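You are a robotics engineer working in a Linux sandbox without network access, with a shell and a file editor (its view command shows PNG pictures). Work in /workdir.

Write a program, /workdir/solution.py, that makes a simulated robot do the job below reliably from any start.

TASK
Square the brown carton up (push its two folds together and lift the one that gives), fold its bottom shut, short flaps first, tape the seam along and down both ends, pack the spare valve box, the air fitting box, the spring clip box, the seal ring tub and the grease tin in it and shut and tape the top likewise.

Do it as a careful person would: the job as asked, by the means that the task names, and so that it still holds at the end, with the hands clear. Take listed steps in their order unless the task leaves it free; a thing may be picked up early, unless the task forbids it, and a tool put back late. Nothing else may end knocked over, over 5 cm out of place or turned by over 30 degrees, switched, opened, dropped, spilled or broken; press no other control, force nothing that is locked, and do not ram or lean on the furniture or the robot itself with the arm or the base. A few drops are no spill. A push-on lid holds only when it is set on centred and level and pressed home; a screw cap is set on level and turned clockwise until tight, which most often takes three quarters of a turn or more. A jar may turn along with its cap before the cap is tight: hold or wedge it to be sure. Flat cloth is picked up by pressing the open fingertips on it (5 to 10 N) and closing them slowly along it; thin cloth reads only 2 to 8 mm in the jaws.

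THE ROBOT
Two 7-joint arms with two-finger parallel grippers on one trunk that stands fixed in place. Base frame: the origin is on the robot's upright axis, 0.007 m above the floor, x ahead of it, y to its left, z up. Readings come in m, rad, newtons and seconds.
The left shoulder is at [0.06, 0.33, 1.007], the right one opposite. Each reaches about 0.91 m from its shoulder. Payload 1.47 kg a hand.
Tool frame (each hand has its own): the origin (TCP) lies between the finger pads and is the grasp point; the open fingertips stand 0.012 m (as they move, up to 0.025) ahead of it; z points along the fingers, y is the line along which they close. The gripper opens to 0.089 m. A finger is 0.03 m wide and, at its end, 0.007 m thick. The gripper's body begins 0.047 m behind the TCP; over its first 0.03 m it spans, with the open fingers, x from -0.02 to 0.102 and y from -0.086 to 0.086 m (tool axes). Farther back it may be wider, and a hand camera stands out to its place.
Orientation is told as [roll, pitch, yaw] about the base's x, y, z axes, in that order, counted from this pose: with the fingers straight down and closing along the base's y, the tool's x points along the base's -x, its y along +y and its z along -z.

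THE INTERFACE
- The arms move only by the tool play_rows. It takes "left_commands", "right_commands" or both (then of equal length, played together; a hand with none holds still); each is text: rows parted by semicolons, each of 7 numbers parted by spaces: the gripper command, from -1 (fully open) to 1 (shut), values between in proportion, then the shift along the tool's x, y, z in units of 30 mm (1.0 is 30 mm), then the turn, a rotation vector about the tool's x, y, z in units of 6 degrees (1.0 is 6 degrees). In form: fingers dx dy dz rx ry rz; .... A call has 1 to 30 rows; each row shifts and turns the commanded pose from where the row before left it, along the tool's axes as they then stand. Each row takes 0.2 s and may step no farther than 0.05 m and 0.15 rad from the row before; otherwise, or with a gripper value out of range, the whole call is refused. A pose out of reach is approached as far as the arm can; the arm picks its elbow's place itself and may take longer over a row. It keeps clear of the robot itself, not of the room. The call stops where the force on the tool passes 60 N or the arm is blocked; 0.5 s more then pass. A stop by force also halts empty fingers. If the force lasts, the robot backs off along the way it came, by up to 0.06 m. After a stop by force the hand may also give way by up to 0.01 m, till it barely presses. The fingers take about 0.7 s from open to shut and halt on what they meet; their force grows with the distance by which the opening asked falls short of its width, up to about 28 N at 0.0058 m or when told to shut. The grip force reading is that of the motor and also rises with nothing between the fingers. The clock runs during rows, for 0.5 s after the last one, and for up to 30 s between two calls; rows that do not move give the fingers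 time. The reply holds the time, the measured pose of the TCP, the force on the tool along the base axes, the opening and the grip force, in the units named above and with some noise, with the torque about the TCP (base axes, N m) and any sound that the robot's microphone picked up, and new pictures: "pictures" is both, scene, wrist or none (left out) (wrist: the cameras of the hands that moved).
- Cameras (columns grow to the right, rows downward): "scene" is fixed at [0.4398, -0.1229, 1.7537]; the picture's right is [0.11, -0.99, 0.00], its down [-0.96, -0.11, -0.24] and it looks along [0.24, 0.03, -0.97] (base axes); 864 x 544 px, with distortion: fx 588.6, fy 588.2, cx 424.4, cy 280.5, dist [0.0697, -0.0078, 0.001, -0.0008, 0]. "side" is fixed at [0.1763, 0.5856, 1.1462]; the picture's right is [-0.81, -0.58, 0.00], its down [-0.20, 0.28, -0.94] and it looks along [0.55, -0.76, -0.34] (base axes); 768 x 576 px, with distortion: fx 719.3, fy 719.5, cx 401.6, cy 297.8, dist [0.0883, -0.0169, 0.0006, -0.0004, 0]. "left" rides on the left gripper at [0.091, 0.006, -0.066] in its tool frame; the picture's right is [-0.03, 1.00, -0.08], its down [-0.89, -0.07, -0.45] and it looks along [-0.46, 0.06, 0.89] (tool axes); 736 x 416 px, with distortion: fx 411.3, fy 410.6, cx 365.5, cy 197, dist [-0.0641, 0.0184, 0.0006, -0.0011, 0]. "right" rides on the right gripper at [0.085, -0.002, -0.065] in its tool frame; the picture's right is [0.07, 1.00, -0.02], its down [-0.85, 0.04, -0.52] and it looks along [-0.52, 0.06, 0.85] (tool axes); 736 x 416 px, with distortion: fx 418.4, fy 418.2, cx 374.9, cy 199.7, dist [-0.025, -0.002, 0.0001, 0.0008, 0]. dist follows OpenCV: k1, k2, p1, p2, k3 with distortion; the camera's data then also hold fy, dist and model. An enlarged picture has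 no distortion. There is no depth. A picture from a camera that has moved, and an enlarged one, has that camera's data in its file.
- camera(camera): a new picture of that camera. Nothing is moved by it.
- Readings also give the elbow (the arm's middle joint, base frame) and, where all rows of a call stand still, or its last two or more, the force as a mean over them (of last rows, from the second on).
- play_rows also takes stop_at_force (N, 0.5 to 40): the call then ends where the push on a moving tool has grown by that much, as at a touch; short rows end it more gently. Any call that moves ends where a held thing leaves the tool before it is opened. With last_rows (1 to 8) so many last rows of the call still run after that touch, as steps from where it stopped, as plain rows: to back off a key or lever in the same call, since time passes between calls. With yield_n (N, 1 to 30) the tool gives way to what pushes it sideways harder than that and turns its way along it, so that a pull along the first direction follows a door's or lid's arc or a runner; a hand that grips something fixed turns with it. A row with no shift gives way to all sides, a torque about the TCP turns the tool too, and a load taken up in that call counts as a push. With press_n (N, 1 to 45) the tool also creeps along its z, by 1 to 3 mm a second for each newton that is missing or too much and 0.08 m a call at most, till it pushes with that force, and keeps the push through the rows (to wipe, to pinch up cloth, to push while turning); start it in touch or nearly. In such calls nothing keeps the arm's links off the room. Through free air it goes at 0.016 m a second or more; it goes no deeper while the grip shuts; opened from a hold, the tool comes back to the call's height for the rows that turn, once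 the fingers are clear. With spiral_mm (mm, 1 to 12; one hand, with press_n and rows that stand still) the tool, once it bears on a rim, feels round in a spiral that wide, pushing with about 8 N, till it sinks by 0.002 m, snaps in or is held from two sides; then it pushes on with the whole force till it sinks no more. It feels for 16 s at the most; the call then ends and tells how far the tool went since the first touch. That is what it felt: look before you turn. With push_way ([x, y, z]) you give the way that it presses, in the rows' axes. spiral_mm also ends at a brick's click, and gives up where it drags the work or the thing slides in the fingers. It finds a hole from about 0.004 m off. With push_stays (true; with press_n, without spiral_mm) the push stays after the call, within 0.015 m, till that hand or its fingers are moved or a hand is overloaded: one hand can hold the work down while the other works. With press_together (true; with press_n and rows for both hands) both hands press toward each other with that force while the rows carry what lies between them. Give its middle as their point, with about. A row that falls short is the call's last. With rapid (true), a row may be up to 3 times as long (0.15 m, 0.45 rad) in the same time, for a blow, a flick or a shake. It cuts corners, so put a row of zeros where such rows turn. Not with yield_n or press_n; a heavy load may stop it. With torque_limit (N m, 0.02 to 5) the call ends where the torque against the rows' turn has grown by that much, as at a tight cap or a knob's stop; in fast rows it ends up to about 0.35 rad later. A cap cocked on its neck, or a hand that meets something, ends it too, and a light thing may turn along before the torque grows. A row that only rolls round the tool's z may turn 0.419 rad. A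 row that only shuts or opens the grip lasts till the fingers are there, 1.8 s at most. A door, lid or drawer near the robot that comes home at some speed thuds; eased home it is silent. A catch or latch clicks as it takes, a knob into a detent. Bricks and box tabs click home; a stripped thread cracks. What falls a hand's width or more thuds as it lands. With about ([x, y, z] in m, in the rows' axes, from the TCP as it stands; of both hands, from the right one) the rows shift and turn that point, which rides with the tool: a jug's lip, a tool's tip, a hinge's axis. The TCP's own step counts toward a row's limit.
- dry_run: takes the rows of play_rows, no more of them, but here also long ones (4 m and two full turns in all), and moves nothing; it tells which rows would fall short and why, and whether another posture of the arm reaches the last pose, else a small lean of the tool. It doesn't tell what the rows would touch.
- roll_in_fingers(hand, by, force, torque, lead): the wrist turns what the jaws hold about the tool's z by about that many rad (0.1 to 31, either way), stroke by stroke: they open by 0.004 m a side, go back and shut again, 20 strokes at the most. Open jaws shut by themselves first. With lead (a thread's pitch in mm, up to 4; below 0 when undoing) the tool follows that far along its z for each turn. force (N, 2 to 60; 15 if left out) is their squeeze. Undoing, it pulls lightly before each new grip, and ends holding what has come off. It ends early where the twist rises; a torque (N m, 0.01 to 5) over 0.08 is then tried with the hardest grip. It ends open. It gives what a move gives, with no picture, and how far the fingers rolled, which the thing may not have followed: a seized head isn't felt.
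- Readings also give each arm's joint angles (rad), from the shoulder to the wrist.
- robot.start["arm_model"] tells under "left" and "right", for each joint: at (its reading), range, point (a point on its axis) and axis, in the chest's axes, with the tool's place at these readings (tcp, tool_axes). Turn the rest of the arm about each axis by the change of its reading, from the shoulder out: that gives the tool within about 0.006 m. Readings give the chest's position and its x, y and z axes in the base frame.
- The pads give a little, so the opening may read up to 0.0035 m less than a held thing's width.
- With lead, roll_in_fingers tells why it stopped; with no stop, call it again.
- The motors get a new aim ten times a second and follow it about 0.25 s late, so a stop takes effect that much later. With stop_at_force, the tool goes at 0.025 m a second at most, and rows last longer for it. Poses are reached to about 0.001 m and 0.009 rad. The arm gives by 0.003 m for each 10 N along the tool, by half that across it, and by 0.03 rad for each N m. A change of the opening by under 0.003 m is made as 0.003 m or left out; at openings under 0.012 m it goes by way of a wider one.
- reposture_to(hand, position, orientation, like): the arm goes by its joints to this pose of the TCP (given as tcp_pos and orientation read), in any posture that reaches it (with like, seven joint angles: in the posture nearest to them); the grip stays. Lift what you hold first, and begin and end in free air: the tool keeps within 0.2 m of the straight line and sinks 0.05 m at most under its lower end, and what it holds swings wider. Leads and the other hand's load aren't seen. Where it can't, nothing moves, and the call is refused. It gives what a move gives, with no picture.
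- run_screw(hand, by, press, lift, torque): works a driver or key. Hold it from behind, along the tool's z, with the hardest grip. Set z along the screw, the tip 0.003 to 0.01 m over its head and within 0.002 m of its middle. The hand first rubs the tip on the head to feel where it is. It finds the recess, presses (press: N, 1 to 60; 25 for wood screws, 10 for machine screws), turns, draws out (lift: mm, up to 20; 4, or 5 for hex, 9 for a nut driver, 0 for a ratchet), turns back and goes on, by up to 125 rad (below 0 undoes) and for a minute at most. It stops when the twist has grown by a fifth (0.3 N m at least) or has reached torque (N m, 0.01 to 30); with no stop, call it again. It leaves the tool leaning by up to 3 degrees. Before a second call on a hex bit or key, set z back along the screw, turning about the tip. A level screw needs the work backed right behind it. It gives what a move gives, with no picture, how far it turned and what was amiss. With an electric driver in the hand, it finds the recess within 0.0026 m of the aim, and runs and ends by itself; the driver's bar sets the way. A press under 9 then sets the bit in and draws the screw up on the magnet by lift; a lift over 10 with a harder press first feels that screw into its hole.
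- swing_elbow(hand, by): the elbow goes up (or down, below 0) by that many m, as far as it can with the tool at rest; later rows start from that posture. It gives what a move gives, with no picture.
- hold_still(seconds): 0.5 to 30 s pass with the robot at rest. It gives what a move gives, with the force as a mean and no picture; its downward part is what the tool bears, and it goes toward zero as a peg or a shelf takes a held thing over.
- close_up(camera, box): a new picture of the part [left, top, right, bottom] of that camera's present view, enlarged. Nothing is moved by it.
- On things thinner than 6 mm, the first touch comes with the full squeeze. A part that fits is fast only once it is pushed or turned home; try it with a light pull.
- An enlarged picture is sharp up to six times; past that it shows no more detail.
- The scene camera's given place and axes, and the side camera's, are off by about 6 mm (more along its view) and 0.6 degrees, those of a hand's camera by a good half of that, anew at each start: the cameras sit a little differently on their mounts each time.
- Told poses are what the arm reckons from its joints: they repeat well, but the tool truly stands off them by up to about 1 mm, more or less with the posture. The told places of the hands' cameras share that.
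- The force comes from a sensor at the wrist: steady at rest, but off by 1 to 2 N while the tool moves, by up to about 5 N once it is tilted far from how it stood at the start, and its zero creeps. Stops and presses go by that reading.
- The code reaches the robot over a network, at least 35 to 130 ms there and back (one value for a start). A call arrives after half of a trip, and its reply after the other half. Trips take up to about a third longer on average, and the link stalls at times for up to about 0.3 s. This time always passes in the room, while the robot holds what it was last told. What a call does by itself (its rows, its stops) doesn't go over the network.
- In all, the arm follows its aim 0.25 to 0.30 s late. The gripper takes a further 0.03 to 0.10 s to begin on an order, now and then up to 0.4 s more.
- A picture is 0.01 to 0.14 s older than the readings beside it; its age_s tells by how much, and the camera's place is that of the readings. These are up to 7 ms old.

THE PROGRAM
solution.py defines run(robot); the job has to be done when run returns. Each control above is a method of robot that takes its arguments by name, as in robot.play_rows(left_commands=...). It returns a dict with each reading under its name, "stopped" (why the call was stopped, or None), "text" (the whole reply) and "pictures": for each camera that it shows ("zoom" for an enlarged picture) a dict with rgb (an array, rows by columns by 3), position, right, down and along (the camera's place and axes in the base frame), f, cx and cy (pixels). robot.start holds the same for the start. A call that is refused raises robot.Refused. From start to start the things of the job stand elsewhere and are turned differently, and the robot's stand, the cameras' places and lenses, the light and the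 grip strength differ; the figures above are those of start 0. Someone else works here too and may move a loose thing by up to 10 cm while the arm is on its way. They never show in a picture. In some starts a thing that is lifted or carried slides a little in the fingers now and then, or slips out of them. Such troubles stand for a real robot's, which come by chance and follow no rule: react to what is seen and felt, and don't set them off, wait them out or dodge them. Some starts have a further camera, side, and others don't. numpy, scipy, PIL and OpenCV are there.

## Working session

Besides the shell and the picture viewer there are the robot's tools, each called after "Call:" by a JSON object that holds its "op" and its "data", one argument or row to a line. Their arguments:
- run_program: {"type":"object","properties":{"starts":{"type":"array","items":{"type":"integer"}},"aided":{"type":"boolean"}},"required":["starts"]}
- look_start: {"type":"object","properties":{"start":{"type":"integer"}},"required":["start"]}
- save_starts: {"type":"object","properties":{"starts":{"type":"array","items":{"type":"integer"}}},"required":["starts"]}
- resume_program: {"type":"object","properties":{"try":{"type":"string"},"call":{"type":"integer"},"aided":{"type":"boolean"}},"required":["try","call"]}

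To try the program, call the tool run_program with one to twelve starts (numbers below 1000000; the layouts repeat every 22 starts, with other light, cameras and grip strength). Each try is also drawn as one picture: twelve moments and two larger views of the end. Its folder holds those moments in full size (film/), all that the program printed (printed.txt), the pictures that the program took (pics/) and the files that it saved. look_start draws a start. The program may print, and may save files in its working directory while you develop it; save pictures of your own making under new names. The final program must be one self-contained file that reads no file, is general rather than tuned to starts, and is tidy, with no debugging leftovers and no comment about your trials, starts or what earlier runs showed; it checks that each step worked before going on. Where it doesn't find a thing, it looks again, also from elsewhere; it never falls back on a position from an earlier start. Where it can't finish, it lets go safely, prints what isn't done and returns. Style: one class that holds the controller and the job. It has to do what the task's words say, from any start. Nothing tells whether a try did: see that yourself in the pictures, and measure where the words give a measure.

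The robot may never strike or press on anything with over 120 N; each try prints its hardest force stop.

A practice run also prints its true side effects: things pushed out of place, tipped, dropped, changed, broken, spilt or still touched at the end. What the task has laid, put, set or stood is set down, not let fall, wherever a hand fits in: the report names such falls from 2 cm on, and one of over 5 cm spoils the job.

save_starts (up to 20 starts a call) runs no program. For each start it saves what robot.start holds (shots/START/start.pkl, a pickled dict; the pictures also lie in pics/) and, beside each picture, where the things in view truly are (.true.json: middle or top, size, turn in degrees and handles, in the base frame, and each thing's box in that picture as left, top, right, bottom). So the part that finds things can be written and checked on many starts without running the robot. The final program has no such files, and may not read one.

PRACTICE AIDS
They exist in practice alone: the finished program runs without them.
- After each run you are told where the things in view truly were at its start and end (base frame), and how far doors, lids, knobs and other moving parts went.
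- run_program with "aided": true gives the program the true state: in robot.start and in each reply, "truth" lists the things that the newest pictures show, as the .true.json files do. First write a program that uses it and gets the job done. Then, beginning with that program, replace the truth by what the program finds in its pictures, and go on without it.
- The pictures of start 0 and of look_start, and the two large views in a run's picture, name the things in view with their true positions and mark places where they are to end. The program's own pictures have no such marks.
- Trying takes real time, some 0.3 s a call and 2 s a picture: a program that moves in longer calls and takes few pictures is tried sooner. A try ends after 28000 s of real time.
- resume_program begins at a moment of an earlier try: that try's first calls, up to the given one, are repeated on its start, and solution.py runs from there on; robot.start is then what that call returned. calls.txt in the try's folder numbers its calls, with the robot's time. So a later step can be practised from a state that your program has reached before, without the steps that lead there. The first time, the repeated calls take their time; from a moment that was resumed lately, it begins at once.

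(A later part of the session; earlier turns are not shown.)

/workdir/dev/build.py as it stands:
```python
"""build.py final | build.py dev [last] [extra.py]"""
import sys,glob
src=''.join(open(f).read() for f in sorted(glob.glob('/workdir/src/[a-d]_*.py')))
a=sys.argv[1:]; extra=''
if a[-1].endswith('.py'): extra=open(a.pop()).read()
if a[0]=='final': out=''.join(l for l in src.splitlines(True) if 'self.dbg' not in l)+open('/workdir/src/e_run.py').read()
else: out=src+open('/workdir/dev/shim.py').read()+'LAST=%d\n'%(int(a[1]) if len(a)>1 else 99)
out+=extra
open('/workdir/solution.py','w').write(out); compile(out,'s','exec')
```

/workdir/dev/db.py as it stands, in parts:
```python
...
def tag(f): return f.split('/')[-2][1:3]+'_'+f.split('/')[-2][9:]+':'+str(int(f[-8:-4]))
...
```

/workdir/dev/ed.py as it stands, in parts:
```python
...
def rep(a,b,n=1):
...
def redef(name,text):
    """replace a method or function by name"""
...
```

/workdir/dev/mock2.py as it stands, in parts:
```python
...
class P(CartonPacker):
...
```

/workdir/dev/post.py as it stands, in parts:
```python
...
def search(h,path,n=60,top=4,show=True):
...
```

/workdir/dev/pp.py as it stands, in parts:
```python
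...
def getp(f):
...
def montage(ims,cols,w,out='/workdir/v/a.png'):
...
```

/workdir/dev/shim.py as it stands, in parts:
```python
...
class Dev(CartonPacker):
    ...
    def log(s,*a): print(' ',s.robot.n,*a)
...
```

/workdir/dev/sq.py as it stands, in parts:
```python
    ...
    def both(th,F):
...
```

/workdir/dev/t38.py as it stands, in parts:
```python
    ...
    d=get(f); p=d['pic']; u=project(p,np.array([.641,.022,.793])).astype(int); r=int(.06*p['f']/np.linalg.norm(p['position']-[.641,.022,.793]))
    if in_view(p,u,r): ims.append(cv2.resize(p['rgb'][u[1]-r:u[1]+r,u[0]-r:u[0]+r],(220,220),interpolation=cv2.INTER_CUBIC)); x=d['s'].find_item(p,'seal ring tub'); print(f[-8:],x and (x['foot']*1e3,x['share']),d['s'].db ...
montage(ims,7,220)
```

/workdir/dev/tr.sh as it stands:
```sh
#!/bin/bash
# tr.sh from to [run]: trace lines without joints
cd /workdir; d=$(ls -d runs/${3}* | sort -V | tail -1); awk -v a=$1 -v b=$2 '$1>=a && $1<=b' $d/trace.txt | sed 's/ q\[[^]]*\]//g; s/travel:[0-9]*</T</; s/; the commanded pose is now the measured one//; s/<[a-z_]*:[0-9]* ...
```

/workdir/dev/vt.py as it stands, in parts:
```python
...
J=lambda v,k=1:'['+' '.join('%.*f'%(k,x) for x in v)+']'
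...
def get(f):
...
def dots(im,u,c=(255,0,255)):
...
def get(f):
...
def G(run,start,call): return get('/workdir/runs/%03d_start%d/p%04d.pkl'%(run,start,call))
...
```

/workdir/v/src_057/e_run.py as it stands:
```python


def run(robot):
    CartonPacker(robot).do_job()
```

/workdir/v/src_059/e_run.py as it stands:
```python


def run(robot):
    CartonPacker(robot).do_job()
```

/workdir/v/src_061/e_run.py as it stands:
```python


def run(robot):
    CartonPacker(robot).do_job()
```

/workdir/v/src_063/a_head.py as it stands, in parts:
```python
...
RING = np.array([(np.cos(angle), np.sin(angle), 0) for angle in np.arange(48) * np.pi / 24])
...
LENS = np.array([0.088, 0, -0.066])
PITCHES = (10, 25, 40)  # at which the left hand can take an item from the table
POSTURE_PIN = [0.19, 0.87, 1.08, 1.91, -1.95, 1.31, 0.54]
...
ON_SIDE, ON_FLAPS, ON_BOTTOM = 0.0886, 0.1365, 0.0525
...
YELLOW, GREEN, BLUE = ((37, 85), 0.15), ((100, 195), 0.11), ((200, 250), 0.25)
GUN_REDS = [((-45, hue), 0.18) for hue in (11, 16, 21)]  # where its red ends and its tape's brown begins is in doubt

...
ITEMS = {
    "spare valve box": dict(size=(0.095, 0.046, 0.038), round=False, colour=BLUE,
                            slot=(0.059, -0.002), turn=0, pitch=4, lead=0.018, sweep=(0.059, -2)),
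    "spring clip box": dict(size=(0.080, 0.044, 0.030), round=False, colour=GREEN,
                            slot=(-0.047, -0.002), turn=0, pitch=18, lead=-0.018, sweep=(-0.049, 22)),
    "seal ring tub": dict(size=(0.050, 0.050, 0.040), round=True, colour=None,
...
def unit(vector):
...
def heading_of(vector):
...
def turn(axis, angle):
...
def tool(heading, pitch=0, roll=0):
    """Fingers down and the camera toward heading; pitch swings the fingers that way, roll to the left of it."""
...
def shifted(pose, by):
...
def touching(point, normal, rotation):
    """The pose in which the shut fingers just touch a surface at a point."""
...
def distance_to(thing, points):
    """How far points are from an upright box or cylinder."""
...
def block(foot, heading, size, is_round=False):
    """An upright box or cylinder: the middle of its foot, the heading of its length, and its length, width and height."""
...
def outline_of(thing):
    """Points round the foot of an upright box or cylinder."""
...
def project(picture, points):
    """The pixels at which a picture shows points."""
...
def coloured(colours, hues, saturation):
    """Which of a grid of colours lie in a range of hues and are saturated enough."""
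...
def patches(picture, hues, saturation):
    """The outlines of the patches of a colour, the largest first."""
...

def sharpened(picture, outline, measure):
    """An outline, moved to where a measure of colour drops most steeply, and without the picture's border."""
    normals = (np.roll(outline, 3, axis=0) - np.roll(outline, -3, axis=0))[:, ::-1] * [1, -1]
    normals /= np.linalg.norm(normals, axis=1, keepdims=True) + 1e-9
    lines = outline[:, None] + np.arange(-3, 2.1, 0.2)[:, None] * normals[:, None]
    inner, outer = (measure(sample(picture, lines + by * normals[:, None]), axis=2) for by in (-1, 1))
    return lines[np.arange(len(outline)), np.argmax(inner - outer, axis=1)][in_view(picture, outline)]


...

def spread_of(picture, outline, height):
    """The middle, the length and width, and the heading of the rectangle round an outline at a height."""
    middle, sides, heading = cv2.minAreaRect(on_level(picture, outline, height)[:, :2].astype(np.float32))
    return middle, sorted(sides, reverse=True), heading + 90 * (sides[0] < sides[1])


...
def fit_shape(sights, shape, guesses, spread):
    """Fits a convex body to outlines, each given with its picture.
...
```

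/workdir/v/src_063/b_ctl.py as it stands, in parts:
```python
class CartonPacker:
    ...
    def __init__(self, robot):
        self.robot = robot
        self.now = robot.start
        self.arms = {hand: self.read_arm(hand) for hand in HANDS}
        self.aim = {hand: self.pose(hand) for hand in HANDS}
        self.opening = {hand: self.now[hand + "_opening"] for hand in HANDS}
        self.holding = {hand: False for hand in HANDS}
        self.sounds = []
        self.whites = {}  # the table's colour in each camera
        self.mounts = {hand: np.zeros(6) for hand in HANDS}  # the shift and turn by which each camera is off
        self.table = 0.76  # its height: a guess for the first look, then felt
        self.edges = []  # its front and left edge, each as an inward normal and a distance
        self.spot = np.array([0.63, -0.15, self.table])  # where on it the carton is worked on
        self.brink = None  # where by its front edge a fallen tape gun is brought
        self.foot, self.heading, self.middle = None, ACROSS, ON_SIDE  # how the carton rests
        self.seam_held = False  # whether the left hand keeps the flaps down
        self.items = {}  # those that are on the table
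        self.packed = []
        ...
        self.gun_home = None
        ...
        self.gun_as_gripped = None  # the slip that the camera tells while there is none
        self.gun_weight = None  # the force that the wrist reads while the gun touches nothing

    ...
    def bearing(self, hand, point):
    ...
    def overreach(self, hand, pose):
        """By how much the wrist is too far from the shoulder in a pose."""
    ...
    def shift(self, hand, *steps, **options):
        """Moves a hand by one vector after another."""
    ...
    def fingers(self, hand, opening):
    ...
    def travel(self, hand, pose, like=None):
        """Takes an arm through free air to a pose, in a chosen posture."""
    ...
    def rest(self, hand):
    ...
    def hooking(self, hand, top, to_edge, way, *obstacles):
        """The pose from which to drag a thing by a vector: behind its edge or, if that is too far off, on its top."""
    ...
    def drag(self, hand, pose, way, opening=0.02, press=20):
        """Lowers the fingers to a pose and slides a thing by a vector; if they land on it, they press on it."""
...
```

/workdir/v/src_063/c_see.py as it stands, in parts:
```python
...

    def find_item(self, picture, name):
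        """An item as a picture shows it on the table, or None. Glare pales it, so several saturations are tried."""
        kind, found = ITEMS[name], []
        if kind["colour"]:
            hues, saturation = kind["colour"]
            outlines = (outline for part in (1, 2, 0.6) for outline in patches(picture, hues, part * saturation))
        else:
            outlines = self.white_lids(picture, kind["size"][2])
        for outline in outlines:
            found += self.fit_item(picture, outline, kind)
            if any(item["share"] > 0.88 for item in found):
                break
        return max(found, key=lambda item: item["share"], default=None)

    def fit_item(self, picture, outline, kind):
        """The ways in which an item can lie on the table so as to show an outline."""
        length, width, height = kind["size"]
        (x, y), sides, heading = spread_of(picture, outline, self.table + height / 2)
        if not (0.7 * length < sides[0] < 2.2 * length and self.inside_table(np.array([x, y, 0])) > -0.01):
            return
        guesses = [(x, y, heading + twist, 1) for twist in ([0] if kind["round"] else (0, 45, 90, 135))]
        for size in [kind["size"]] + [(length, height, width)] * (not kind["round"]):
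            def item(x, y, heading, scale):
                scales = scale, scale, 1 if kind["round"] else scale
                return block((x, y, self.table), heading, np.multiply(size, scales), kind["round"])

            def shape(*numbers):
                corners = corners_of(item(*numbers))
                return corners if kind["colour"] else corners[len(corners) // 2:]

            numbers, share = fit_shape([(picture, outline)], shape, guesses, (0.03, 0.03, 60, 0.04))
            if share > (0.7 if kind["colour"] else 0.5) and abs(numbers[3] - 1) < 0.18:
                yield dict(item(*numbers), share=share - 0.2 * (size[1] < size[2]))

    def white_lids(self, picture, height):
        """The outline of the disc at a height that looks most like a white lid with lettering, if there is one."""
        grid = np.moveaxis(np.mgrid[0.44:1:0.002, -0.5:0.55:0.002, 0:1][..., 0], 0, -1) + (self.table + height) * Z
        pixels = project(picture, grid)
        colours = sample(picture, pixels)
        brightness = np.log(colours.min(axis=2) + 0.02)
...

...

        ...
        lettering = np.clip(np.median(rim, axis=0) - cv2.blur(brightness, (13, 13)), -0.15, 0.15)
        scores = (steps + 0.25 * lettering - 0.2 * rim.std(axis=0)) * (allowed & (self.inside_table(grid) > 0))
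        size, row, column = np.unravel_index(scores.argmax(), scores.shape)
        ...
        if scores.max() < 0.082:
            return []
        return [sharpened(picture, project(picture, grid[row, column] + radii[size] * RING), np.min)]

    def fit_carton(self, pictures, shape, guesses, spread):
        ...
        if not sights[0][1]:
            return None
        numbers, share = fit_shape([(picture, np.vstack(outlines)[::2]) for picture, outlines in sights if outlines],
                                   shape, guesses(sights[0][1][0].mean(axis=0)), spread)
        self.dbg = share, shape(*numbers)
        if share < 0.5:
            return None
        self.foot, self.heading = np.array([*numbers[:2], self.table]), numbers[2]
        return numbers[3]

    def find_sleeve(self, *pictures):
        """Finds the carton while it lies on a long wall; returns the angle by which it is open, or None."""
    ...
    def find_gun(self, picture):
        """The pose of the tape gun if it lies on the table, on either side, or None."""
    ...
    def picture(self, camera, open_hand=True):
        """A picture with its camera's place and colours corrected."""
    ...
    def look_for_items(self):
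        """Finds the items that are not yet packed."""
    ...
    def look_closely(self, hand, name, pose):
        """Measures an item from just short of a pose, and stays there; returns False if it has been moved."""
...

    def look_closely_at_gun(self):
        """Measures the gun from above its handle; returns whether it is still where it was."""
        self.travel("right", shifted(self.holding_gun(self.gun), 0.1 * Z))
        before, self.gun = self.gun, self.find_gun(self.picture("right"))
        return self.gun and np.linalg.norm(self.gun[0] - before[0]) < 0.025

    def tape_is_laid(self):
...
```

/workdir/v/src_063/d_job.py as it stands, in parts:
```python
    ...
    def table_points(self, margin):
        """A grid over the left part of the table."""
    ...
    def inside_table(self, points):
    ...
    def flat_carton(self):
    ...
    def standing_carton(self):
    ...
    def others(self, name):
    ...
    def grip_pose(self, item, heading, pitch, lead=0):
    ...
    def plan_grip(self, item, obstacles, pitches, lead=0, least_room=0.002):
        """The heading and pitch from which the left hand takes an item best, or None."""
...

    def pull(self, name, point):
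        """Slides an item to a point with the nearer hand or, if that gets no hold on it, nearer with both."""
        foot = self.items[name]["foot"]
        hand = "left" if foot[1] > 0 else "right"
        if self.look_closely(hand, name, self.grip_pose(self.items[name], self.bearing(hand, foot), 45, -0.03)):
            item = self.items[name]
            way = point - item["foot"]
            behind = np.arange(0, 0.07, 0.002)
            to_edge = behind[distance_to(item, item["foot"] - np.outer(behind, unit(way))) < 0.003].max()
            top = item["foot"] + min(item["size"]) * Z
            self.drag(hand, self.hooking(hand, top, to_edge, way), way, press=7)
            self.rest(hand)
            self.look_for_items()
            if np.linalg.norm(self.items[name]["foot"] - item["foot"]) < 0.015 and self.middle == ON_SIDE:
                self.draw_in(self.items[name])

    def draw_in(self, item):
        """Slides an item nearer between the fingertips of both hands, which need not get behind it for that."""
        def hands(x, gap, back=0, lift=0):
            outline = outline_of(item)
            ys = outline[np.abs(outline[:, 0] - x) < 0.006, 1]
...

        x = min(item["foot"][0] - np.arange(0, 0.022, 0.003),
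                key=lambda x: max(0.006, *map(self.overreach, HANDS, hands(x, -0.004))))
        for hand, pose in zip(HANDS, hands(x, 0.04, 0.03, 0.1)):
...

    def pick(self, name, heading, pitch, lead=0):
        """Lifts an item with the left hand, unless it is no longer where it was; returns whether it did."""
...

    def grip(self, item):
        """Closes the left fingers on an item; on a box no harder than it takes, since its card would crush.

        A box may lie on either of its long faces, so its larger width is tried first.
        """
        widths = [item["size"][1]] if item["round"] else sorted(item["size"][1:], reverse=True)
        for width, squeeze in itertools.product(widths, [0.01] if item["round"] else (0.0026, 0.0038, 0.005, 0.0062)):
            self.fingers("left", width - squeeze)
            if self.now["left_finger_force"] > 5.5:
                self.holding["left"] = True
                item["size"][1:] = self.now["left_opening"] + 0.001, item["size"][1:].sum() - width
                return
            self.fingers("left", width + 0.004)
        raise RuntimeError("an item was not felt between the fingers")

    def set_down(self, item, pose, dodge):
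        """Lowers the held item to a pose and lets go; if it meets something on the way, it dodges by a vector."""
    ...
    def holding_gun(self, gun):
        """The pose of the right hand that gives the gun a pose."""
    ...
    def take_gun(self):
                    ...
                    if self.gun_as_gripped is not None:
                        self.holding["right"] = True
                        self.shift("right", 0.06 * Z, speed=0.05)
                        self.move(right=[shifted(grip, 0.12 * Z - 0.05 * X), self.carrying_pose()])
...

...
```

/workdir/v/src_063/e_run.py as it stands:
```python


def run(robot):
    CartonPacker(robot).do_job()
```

View /workdir/v/a.png

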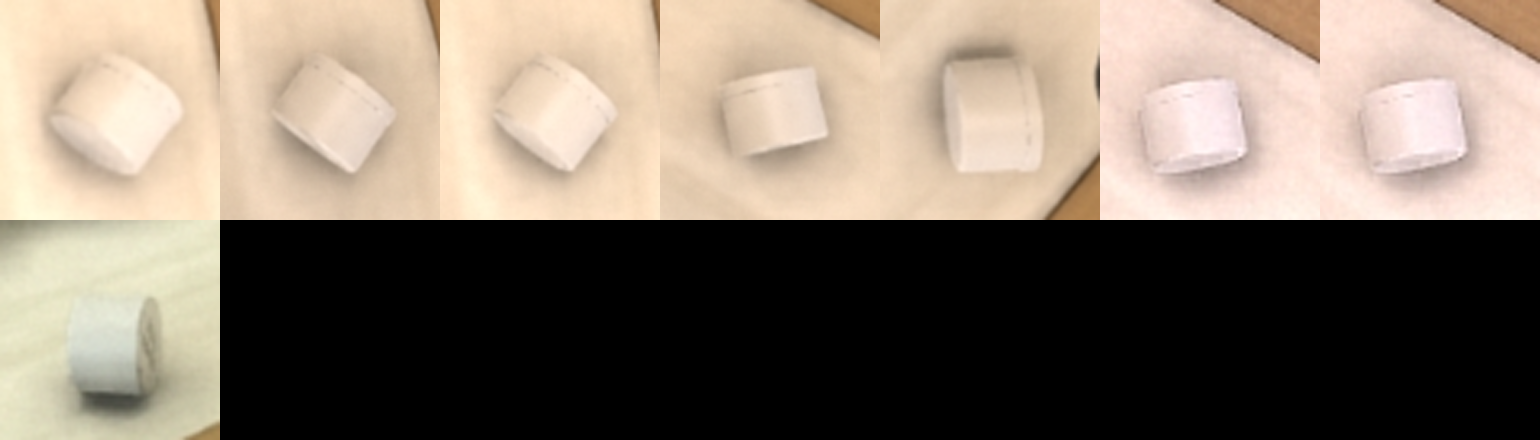

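```bash
cd /workdir && python3 - <<'E'
import sys; sys.path.insert(0,'dev')
from ed import *
rep('''def sharpened(picture''','''def pale_patches(picture):
    """The outlines of the things that are about as pale as the table, as far as their edges show."""
    colours, outlines = picture["balanced"], []
    grey = cv2.GaussianBlur(200 + 160 * np.log(colours.mean(axis=2) + 0.02), (0, 0), 1)
    edges = cv2.Canny(np.clip(grey, 0, 255).astype(np.uint8), 9, 18, L2gradient=True)
    unlike = coloured(colours, (0, 360), 0.25) | (colours.max(axis=2) < 0.3)
    edges[cv2.dilate(unlike.astype(np.uint8), None, iterations=4) > 0] = 0
    count, clusters = cv2.connectedComponents(cv2.dilate(edges, None, iterations=3))
    rows, columns = np.nonzero(edges)
    for cluster in range(1, count):
        points = np.column_stack([columns, rows])[clusters[rows, columns] == cluster].astype(np.float32)
        if 60 < len(points) < 4000:
            hull = cv2.convexHull(points)
            outlines.append(points[[cv2.pointPolygonTest(hull, point, True) < 8 for point in points]])
    return outlines


def sharpened(picture''')
redef('find_item','''    def find_item(self, picture, name):
        """An item as a picture shows it on the table, or None. Glare pales it, so several saturations are tried."""
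        kind, found = ITEMS[name], []
        if kind["colour"]:
            hues, saturation = kind["colour"]
            outlines = (outline for part in (1, 2, 0.6) for outline in patches(picture, hues, part * saturation))
        elif tub := self.find_by_lid(picture, *kind["size"][1:]):
            return tub
        else:
            outlines = pale_patches(picture)
        for outline in outlines:
            found += self.fit_item(picture, outline, kind)
            if any(item["share"] > 0.88 for item in found):
                break
        return max(found, key=lambda item: item["share"], default=None)
''')
redef('fit_item','''    def fit_item(self, picture, outline, kind):
        """The ways in which an item can rest on the table so as to show an outline; on its side it counts as a box."""
        length, width, height = kind["size"]
        (x, y), sides, heading = spread_of(picture, outline, self.table + height / 2)
        if not (0.7 * length < sides[0] < 2.2 * length and self.among_items(np.array([x, y, 0]))):
            return
        for on_side in (False, True):
            def item(x, y, heading, scale):
                across, up = width * scale, height * (1 if kind["round"] else scale)
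                size = (length * scale, up, across) if on_side else (length * scale, across, up)
                return block((x, y, self.table), heading, size, kind["round"] and not on_side)

            def shape(*numbers):
                return (rims_of if kind["round"] and on_side else corners_of)(item(*numbers))

            twists = [0] if kind["round"] and not on_side else (0, 45, 90, 135)
            guesses = [(x, y, heading + twist, 1) for twist in twists]
            numbers, share = fit_shape([(picture, outline)], shape, guesses, (0.03, 0.03, 60, 0.04))
            if share > 0.7 and abs(numbers[3] - 1) < 0.18:
                yield dict(item(*numbers), share=share - 0.2 * on_side)

    def among_items(self, points):
        """Whether points are on the part of the table that the items have to themselves."""
        return (self.inside_table(points) > -0.01) & (points[..., 0] < 1) & (points[..., 1] > -0.4)
''')
rep('''def spread_of(''','''def rims_of(thing):
    """Points that span the cylinder that lies across a box and fills it."""
    rims = np.vstack([RING[:, [0, 2, 1]] + side * Y + Z for side in (1, -1)])
    return thing["foot"] + (rims * thing["size"] / 2) @ turn(Z, thing["heading"]).T


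def spread_of(''')
rep('''    def white_lids(self, picture, height):
        """The outline of the disc at a height that looks most like a white lid with lettering, if there is one."""''','''    def find_by_lid(self, picture, width, height):
        """An upright tub, by the disc at its height that looks most like a white lid with lettering, or None."""''')
rep('(allowed & (self.inside_table(grid) > 0))','(allowed & self.among_items(grid))')
rep('''            return []
        return [sharpened(picture, project(picture, grid[row, column] + radii[size] * RING), np.min)]
''','''            return None

        def lid(x, y, scale):
            return [x, y, self.table + height] + scale * width / 2 * RING

        outline = sharpened(picture, project(picture, grid[row, column] + radii[size] * RING), np.min)
        (x, y, scale), share = fit_shape([(picture, outline)], lid, [(*grid[row, column, :2], 1)], (0.03, 0.03, 0.04))
        tub = block((x, y, self.table), 0, (scale * width, scale * width, height), True)
        return tub if share > 0.5 and abs(scale - 1) < 0.18 else None
''')
E
cat > dev/t39.py <<'E'
"""pale fallback alone vs lid finder"""
import sys; sys.path.insert(0,'dev')
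from vt import *
from multiprocessing import Pool
cv2.setNumThreads(1)
N='seal ring tub'
def job(f):
    d=getp(f)
    if not (d['where'].startswith(('look_for_items','look_closely:','topple'))): return None
    d=get(f); s=d['s']; p=d['pic']
    a=s.find_by_lid(p,.05,.04); s.find_by_lid=lambda *a:None; t=time.time(); b=s.find_item(p,N); t=time.time()-t
    ref=a or s.items.get(N)
    if not b: return (tag(f),'none',bool(a),t)
    e=np.linalg.norm(b['foot']-ref['foot'])*1e3 if ref else 999
    return (tag(f),'ok' if e<7 and b['round'] else 'BAD',bool(a),t,J(b['foot'][:2]*1e3,0),round(e),b['round'],round(b['heading']),J(b['size']*1e3,0),round(b['share'],2),d['cam'])
fs=sorted(sum([glob.glob('/workdir/runs/%s*/p*.pkl'%r) for r in sys.argv[1:]],[]))
with Pool(2) as P: R=[r for r in P.map(job,fs,8) if r]
from collections import Counter
print(Counter(r[1:3] for r in R),max(r[3] for r in R))
for r in [r for r in R if r[1]=='BAD'][:25]: print(r[0],r[2],*r[4:])
E
python3 dev/t39.py 064_start140 063_start17[04678] 063_start18[0345]
```

```text
Counter({('none', True): 111, ('none', False): 74, ('ok', True): 31, ('BAD', False): 25, ('BAD', True): 2}) 2.875534772872925
63_178:64 True [822 -67] 10 False 95 [55 40 55] 0.54 left
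63_180:295 True [814 96] 7 False 245 [55 40 55] 0.5 left
64_140:105 False [640 25] 72 True 193 [56 56 40] 0.79 left
64_140:107 False [640 26] 71 False 229 [57 40 57] 0.56 left
64_140:109 False [639 26] 71 True 29 [56 56 40] 0.71 left
64_140:111 False [640 24] 73 True 151 [50 50 40] 0.81 left
64_140:118 False [638 21] 73 True 85 [54 54 40] 0.77 left
64_140:120 False [637 28] 68 True 54 [59 59 40] 0.77 left
64_140:122 False [640 24] 73 True 15 [57 57 40] 0.81 left
64_140:124 False [642 26] 73 False 315 [55 40 55] 0.58 left
64_140:135 False [640 25] 72 False 46 [57 40 57] 0.67 left
64_140:137 False [640 24] 72 True 64 [50 50 40] 0.83 left
64_140:139 False [647 37] 73 True 75 [58 58 40] 0.7 scene
64_140:142 False [637 23] 71 True 116 [59 59 40] 0.7 left
64_140:144 False [640 25] 72 False 193 [59 40 59] 0.55 left
64_140:146 False [638 28] 69 True 57 [56 56 40] 0.77 left
64_140:148 False [640 25] 72 False 227 [56 40 56] 0.51 left
64_140:150 False [639 24] 72 True 161 [51 51 40] 0.83 left
64_140:155 False [638 26] 70 False 46 [58 40 58] 0.59 left
64_140:157 False [637 22] 71 False 46 [58 40 58] 0.56 left
64_140:159 False [638 24] 71 True -1 [53 53 40] 0.77 left
64_140:161 False [639 22] 73 False 216 [56 40 56] 0.52 left
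64_140:163 False [642 22] 75 True 148 [55 55 40] 0.76 left
64_140:168 False [638 21] 73 True 111 [52 52 40] 0.83 left
64_140:170 False [640 23] 73 True 90 [59 59 40] 0.75 left
```

```bash
cd /workdir && python3 - <<'E'
import sys; sys.path.insert(0,'dev')
from ed import *
redef('fit_item','''    def fit_item(self, picture, outline, kind):
        """The ways in which an item can rest on the table so as to show an outline.

        A round item that may be on its side counts as an upright one that is wide enough to contain it.
        """
        length, width, height = kind["size"]
        (x, y), sides, heading = spread_of(picture, outline, self.table + height / 2)
        if not (0.7 * length < sides[0] < 2.2 * length and self.among_items(np.array([x, y, 0]))):
            return
        for on_side in (False, True):
            def item(x, y, heading, scale):
                across, up = width * scale, height * (1 if kind["round"] else scale)
                size = (length * scale, up, across) if on_side else (length * scale, across, up)
                return block((x, y, self.table), heading, size, kind["round"])

            def shape(*numbers):
                return (rims_of if kind["round"] and on_side else corners_of)(item(*numbers))

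            twists = [0] if kind["round"] and not on_side else (0, 45, 90, 135)
            guesses = [(x, y, heading + twist, 1) for twist in twists]
            numbers, share = fit_shape([(picture, outline)], shape, guesses, (0.03, 0.03, 60, 0.04))
            found = dict(item(*numbers), share=share - 0.2 * on_side * (not kind["round"]))
            if kind["round"] and (on_side or not kind["colour"]):
                found["size"] = np.array([1.3 * width, 1.3 * width, height])
            if share > 0.7 and abs(numbers[3] - 1) < 0.18:
                yield found
''')
rep('[0.01] if item["round"] else (0.0026','[width - 0.02] if item["round"] else (0.0026')
redef('grip','''    def grip(self, item):
        """Closes the left fingers on an item; on a box no harder than it takes, since its card would crush.

        A box may lie on either of its long faces, so its larger width is tried first.
        """
        widths = [item["size"][1]] if item["round"] else sorted(item["size"][1:], reverse=True)
        squeezes = [widths[0] - 0.02] if item["round"] else (0.0026, 0.0038, 0.005, 0.0062)
        for width, squeeze in itertools.product(widths, squeezes):
            self.fingers("left", width - squeeze)
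            if self.now["left_finger_force"] > 5.5:
                self.holding["left"] = True
                item["size"][1:] = self.now["left_opening"] + 0.001, item["size"][1:].sum() - width
                return
            self.fingers("left", width + 0.004)
        raise RuntimeError("an item was not felt between the fingers")
''')
E
cat > dev/g5.py <<'E'


def topple(s):
    _mr(s)
    if getattr(s,'done5',0): return
    s.done5=1
    for name in ('seal ring tub','grease tin'):
        ob=s.others(name)+[s.flat_carton()]
        g=s.plan_grip(s.items[name],ob,PITCHES)
        if not g or not s.pick(name,*g): continue
        pts=s.table_points(.09); pts=pts[(pts[:,0]<.74)&(pts[:,1]>.03)]
        p=max(pts,key=lambda p:min(distance_to(t,p)[0] for t in ob))
        b=s.bearing('left',p)-90+np.random.RandomState(int(p[0]*1e5+s.table*1e6)).uniform(-25,45)
        s.shift('left',.08*Z); s.holding['left']=False
        s.travel('left',(p+.14*Z,tool(b,g[1],68))); s.shift('left',-.065*Z,speed=.05)
        s.fingers('left',.065); s.shift('left',.1*Z); s.items[name]['foot']=p; s.log('dropped',name,p,g,b)
    _mr(s)
_mr=Dev.make_room; Dev.make_room=topple
E
python3 dev/build.py dev 6 dev/g5.py
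```

```text
(no output)
```

```bash
cd /workdir && grep inhand runs/063_start179/log.txt; cat > dev/t40.py <<'E'
import glob,re
for d in sorted(glob.glob('/workdir/runs/06[023]_*')+glob.glob('/workdir/runs/052_*')):
    seq=[];on=False;log=open(d+'/log.txt').read()
    for l in open(d+'/trace.txt'):
        w=l.split()
        if len(w)<3: continue
        if w[2].startswith('measure_gun'): on=True; seq=[last]; n=w[0]; ih=re.search(r' %s inhand (.*)'%n,log); ih0=re.findall(r'inhand (.*)',log[:ih.start()])[-1]
        m=re.search(r'r p\[.*?\] F\[.*?\] o([\d.]+)/(\d+)',l)
        if m:
            last=float(m.group(1))
            if on:
                seq.append(last)
                if 'put_gun_back' in l or last<5:
                    on=False
                    if min(seq)<seq[0]-.45: print(d[-12:],n,ih0,ih.group(1),seq[0],' '.join('%d'%round(10*(x-seq[0])) for x in seq[1:]))
E
python3 dev/t40.py
```

```text
  203 inhand [-0.4 1.5 2.9 -0.1]
  207 inhand [0.6 1.5 2.1 0.3]
063_start178 224 [1.4 -0.6 0.5 1.6] [0.7 -0.1 2.5 3.8] 22.1 0 0 0 0 3 0 0 0 0 0 0 0 0 0 0 0 3 3 3 3 3 3 3 3 -221
063_start179 207 [-0.4 1.5 2.9 -0.1] [0.6 1.5 2.1 0.3] 22.0 -4 -4 -4 -4 -4 -4 -8 -12 -220
```

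```bash
cd /workdir && sed -i 's/seq\[0\]-.45/seq[0]-.25/' dev/t40.py && python3 dev/t40.py; grep -h inhand runs/06[023]_*/log.txt runs/052_*/log.txt | awk '{gsub(/[][]/,""); printf "%s ", $5}' | fold -w 200
```

```text
063_start178 224 [1.4 -0.6 0.5 1.6] [0.7 -0.1 2.5 3.8] 22.1 0 0 0 0 3 0 0 0 0 0 0 0 0 0 0 0 3 3 3 3 3 3 3 3 -221
063_start179 207 [-0.4 1.5 2.9 -0.1] [0.6 1.5 2.1 0.3] 22.0 -4 -4 -4 -4 -4 -4 -8 -12 -220
3.9 5.6 3.8 5.1 3.6 4.2 2.9 4.6 1.3 -0.0 0.5 1.2 1.8 2.0 0.7 1.2 -0.5 2.0 -0.0 2.4 3.7 5.2 3.5 5.1 1.8 1.9 2.3 2.9 1.5 3.0 1.5 2.7 1.1 2.9 2.9 3.9 3.3 4.7 2.4 3.5 4.3 2.6 4.3 2.3 2.9 2.5 2.5 0.0 0.8 0
.4 1.8 2.8 2.9 2.2 2.6 -0.4 0.8 -1.0 0.3 0.4 1.4 0.2 0.6 2.8 2.1 2.4 2.1 2.5 3.7 2.7 5.1 1.4 0.6 1.4 0.5 -0.8 4.6 -0.6  -1.3 0.9 1.8 2.3 1.6 2.5 0.5 4.0 0.8 1.0 0.0 -1.6 -2.8 0.2 -1.8 1.8 3.4 0.6 1.4 
0.4 -1.1 0.5 -0.8 -0.1 0.0 -0.6 1.8 0.5 2.5 1.4 1.6 2.9 2.1 0.7 1.5 0.3 1.3 0.3 1.7 3.2 5.1 2.7 5.4 2.1 3.0 1.0 2.4 4.3 5.1 3.9 4.4 0.0 2.8 3.9 2.4 4.1 2.3 3.4 2.0 1.6 4.4 2.8 3.6 1.7 1.8 2.5 2.1 2.4 
1.3 1.7 2.2 3.0 2.0 4.2 2.3 2.9 2.6 1.8 1.7 1.3 1.6 0.5 1.9 -0.0 0.1 0.0 1.1 0.4 -0.3 
```

```bash
cd /workdir && tail -22 runs/063_start179/log.txt | head -8 | cut -c1-150; python3 dev/pp.py 063_start179 3 520 218 219 224
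```

```text
! 217 what the right hand held has slipped out roll:1601<roll_on_wall:1578<lay_strip:1611
  224 carton -1.3 moved [1.5 -0.9] -0.1 share 0.81
  226 gun None
  228 gun ('[1000 -289]', 89, 1)
! 229 the right arm does not reach [ 1.006 -0.362  0.91 ] inverse:411<travel:515<drag:558
  235 carton -1.5 moved [0.1 -0.3] -0.0 share 0.81
  237 gun None
  239 gun ('[1000 -289]', 89, 1)
```

View /workdir/v/a.png

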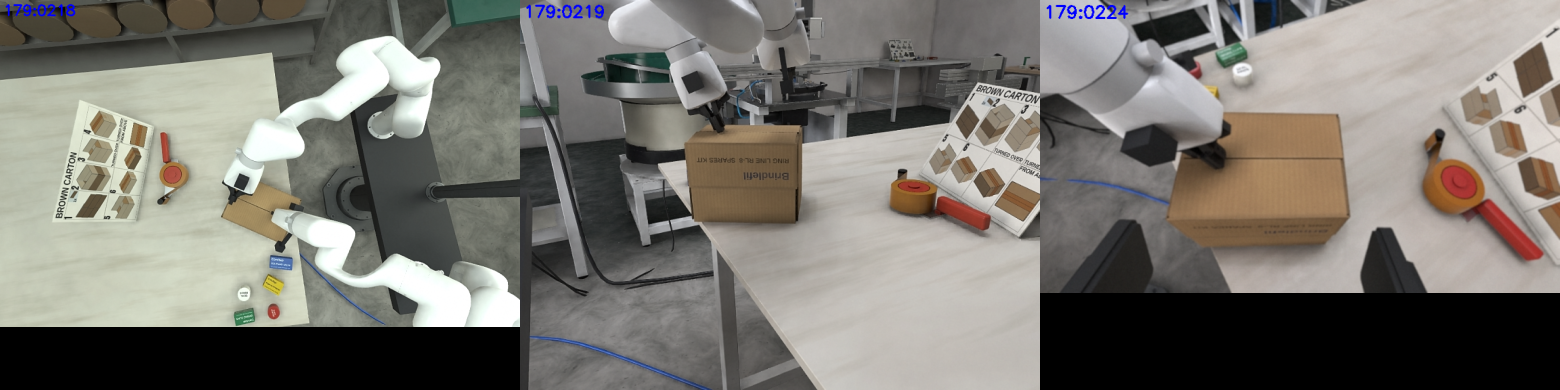

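```bash
cd /workdir && grep -n "STEP 4" -A16 runs/063_start170/log.txt | cut -c1-120; grep "^  \(29\|30\|31\|32\)[0-9] " runs/063_start170/log.txt | tail -14; dev/tr.sh 200 212 063_start170 | cut -c1-200
```

```text
16:STEP 4 tape_seam call 199 t 390
17-  202 carton -0.6 moved [-5.6 2.7] -2.3 share 0.83
18-  204 gun ('[698 -609]', 21, 1)
19-  206 gun None
20-  208 gun ('[699 -609]', 21, 1)
21-  210 gun None
22-  212 gun ('[698 -609]', 21, 1)
23-  214 gun None
24-  216 gun ('[698 -609]', 20, 1)
25-  218 gun None
26-  220 gun ('[698 -609]', 20, 1)
27-  222 gun None
28-  224 gun ('[698 -609]', 20, 1)
29-  226 gun None
30-  228 gun ('[698 -609]', 20, 1)
31-  230 gun None
32-  232 gun ('[698 -609]', 20, 1)
  294 carton -0.5 moved [0.7 -0.0] 0.0 share 0.83
  296 gun ('[698 -609]', 21, 1)
  298 gun None
  300 gun ('[699 -609]', 21, 1)
  302 gun None
  304 gun ('[698 -609]', 21, 1)
  306 gun None
  308 gun ('[698 -609]', 20, 1)
  310 gun None
  312 gun ('[699 -609]', 20, 1)
  314 gun ('[699 -611]', 21, 1)
  318 inhand [0.2 -0.5 0.0 -0.9]
  327 carton -0.6 moved [-0.0 -0.2] -0.0 share 0.83
  329 gun ('[791 -329]', -120, -1)
200 395 T l p[576 -23 978] F[-9.4 6.1 18.8] o0.0/16 r p[558 -218 1198] F[2.0 1.1 -0.6] o0.0/16 
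201 397 fingers:509 l p[576 -23 978] F[-9.3 5.9 18.8] o0.0/16 r p[558 -217 1198] F[2.0 1.0 -0.3] o88.9/0 
202 397 look_at_seam:843<tape_seam:1647 right
203 400 T l p[576 -23 978] F[-9.6 5.9 19.0] o0.0/16 r p[521 -470 1270] F[0.6 0.0 -0.4] o88.9/0 
204 400 look_for_gun:849 right
205 403 T l p[576 -23 978] F[-9.2 6.0 18.9] o0.0/16 r p[660 -642 897] F[0.9 0.5 -0.3] o88.9/0 
206 403 look_closely_at_gun:861 right
207 406 T l p[576 -23 978] F[-9.0 5.6 18.8] o0.0/17 r p[520 -470 1270] F[0.5 0.0 -0.3] o88.9/0 
208 406 look_for_gun:849 right
209 408 T l p[576 -23 978] F[-8.8 5.5 18.5] o0.0/16 r p[660 -643 897] F[0.8 -0.2 -0.1] o88.9/0 
210 408 look_closely_at_gun:861 right
211 411 T l p[576 -23 978] F[-8.3 5.2 18.4] o0.0/17 r p[520 -469 1270] F[-0.2 1.0 -0.3] o88.9/0 
212 411 look_for_gun:849 right
```

```bash
cd /workdir && cat > dev/t41.py <<'E'
import sys; sys.path.insert(0,'dev')
from vt import *
ims=[]
for c in (206,):
    d=G(63,170,c); s=d['s']; p=d['pic']; print(s.whites['right'],s.find_gun(p)); print([[ (J(a*1e3,0),round(b,2)) for a,b in f] for f in s.dbg])
    ims.append(p['rgb'].copy())
    for red in GUN_REDS:
        im=p['rgb'].copy(); im[coloured(p['balanced'],*red)]//=2
        for o in patches(p,*red): dots(im,o,(0,255,255)); print(red,[np.round(x,3) for x in spread_of(p,o,s.table+.049)])
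        ims.append(im)
montage(ims,2,560)
E
python3 dev/t41.py; grep -c "gun None" runs/06[023]*/log.txt | grep -v ":0"
```

```text
[220. 225. 188.] None
[[('[647 -621]', np.float64(0.14)), ('[647 -621]', np.float64(0.14)), ('[647 -621]', np.float64(0.14)), ('[820 -583]', np.float64(0.2))], [('[647 -648 20398]', np.float64(0.45)), ('[647 -648 20398]', np.float64(0.45)), ('[647 -648 20398]', np.float64(0.45)), ('[785 -593 97791]', np.float64(0.11))]]
((-45, 11), 0.18) [array([ 0.72, -0.58]), array([0.09, 0.07]), np.float64(143.236)]
((-45, 11), 0.18) [array([ 0.65, -0.65]), array([0.08, 0.02]), np.float64(20.133)]
((-45, 11), 0.18) [array([ 0.8 , -0.59]), array([0.02, 0.01]), np.float64(93.556)]
((-45, 16), 0.18) [array([ 0.72, -0.58]), array([0.09, 0.08]), np.float64(160.965)]
((-45, 16), 0.18) [array([ 0.65, -0.65]), array([0.08, 0.02]), np.float64(20.133)]
((-45, 16), 0.18) [array([ 0.79, -0.59]), array([0.04, 0.01]), np.float64(111.627)]
((-45, 21), 0.18) [array([ 0.72, -0.58]), array([0.1, 0.1]), np.float64(174.484)]
((-45, 21), 0.18) [array([ 0.65, -0.65]), array([0.08, 0.02]), np.float64(20.133)]
((-45, 21), 0.18) [array([ 0.8 , -0.59]), array([0.05, 0.01]), np.float64(108.809)]
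((-45, 21), 0.18) [array([ 0.66, -0.81]), array([0.02, 0.02]), np.float64(107.289)]
runs/060_start162/log.txt:1
runs/063_start170/log.txt:25
runs/063_start177/log.txt:1
runs/063_start179/log.txt:5
```

View /workdir/v/a.png

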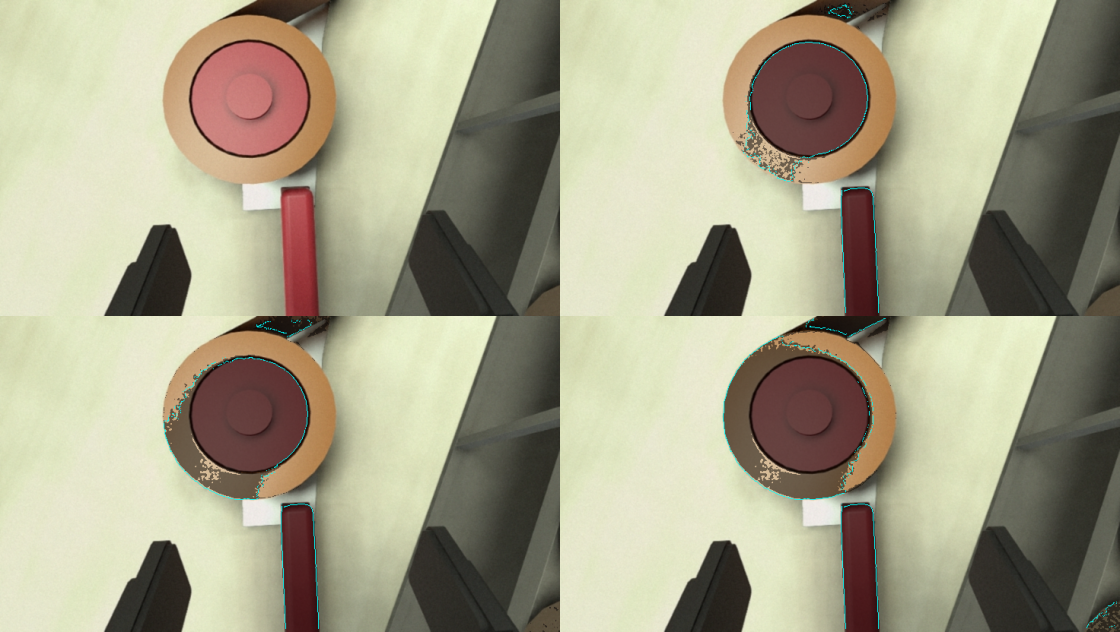

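```bash
cd /workdir && python3 - <<'E'
import sys; sys.path.insert(0,'dev')
from ed import *
rep('''GUN_REDS = [((-45, hue), 0.18) for hue in (11, 16, 21)]  # where its red ends and its tape's brown begins is in doubt''',
'''# Where the tape gun's red ends and its tape's brown begins depends on the light.
GUN_REDS = ((-45, 3), 0.28), ((-45, 11), 0.18), ((-45, 16), 0.18), ((-45, 21), 0.18)''')
redef('look_closely_at_gun','''    def look_closely_at_gun(self):
        """Measures the gun from above its handle; returns False if it is seen to have been moved."""
        self.travel("right", shifted(self.holding_gun(self.gun), 0.1 * Z))
        before, self.gun = self.gun, self.find_gun(self.picture("right")) or self.gun
        return np.linalg.norm(self.gun[0] - before[0]) < 0.025
''')
rep('''                        self.holding["right"] = True
''','''                        self.holding["right"], self.handle_width = True, self.now["right_opening"]
''')
rep('''        self.gun_weight = None  #''','''        self.handle_width = None  # the opening with which it was gripped
        self.gun_weight = None  #''')
rep('''        self.sounds = []
        far = self.roll_on_wall''','''        if self.now["right_opening"] < self.handle_width - 0.0002:
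            raise RuntimeError("the tape gun's handle has slid to the fingertips")
        self.sounds = []
        far = self.roll_on_wall''')
E
cat > dev/t37.py <<'E'
import sys; sys.path.insert(0,'dev')
from vt import *
d=G(63,170,206); print(d['s'].find_gun(d['pic'])[0]*1e3,d['s'].dbg[0][0])
d=G(63,181,94); s=d['s']; it=s.items['seal ring tub']; print(it['foot']*1e3,it['size']*1e3)
R=d['pose']['left'][1]; print(heading_of(R[:,0]),R[:,2])
for p in ([895,15,898],[895,16,867],[893,17,837],[895,16,837],[895,16,807]): print(p,s.overreach('left',(np.array(p)/1e3,R))*1e3)
for back in (0,.004,.008,.012):
  for pitch in (52,58,64,70):
    o=outline_of(it); x=it['foot'][0]-back; ys=o[np.abs(o[:,0]-x)<.006,1]
    print(back,pitch,[[round(1e3*s.overreach(h,touching(np.array([x,y-side*.004,s.table+.027]),side*Y,tool(-a*side,pitch))),1) for h,side,y in (('left',1,ys.max()),('right',-1,ys.min()))] for a in (20,28)], round(1e3*s.overreach('left',s.grip_pose(it,s.bearing('left',it['foot']),pitch,-back-.008)),1))
E
python3 dev/t37.py | sed 's/np.float64//g'
```

```text
[ 848.02 -607.83  795.84] (array([ 0.73, -0.59]), (0.8804106839698123))
[905.29  11.71 753.47] [52.49 52.49 40.  ]
-21.519873866814304 [ 0.79 -0.3  -0.53]
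[895, 15, 898] 12.34780359055887
[895, 16, 867] 14.75325265240257
[893, 17, 837] 16.621637809642763
[895, 16, 837] 18.817491642521222
[895, 16, 807] 24.22938831510979
0 52 [[(13.7), (21.1)], [(14.6), (21.6)]] 23.9
0 58 [[(11.7), (19.0)], [(11.7), (18.9)]] 20.6
0 64 [[(13.7), (21.0)], [(12.6), (20.1)]] 21.5
0 70 [[(19.7), (27.0)], [(15.4), (23.5)]] 26.5
0.004 52 [[(9.9), (17.4)], [(10.9), (17.9)]] 20.0
0.004 58 [[(8.0), (15.4)], [(8.0), (15.2)]] 16.7
0.004 64 [[(10.1), (17.4)], [(9.0), (16.5)]] 17.6
0.004 70 [[(16.1), (23.4)], [(11.8), (19.9)]] 22.7
0.008 52 [[(6.3), (13.9)], [(7.1), (14.4)]] 16.0
0.008 58 [[(4.4), (11.9)], [(4.3), (11.7)]] 12.8
0.008 64 [[(6.5), (14.0)], [(5.3), (13.0)]] 13.8
0.008 70 [[(12.6), (20.0)], [(8.2), (16.5)]] 18.9
0.012 52 [[(3.0), (10.5)], [(3.9), (10.9)]] 12.1
0.012 58 [[(1.2), (8.5)], [(1.1), (8.3)]] 8.9
0.012 64 [[(3.4), (10.7)], [(2.2), (9.7)]] 9.9
0.012 70 [[(9.5), (16.7)], [(5.1), (13.3)]] 15.1
```

```bash
cd /workdir && python3 - <<'E'
import sys; sys.path.insert(0,'dev')
from ed import *
redef('pull','''    def pull(self, name, point):
        """Slides an item to a point with one hand or, if that gets no hold on it, nearer with both.

        Once the carton stands, it bars the right hand's way.
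        """
        foot, bars = self.items[name]["foot"], [] if self.middle == ON_SIDE else [self.standing_carton()]
        hand = "left" if foot[1] > 0 or bars else "right"
        if not self.look_closely(hand, name, self.grip_pose(self.items[name], self.bearing(hand, foot), 45, -0.03)):
            return
        item, behind = self.items[name], np.arange(0, 0.07, 0.002)
        way = point - item["foot"]
        to_edge = behind[distance_to(item, item["foot"] - np.outer(behind, unit(way))) < 0.003].max()
        pose = self.hooking(hand, item["foot"] + min(item["size"]) * Z, to_edge, way, *bars)
        if self.overreach(hand, pose) < STRETCH:
            self.drag(hand, pose, way, press=7)
        self.rest(hand)
        self.look_for_items()
        if np.linalg.norm(self.items[name]["foot"] - item["foot"]) < 0.015 and not bars:
            self.draw_in(self.items[name])
''')
rep('max(0.006, *map(self.overreach','max(STRETCH - 0.002, *map(self.overreach')
rep('''PITCHES = (10''','''STRETCH = 0.014  # how much farther a stretched arm gets than what counts as its reach
PITCHES = (10''')
E
python3 dev/build.py dev 6 dev/g5.py
```

```text
(no output)
```

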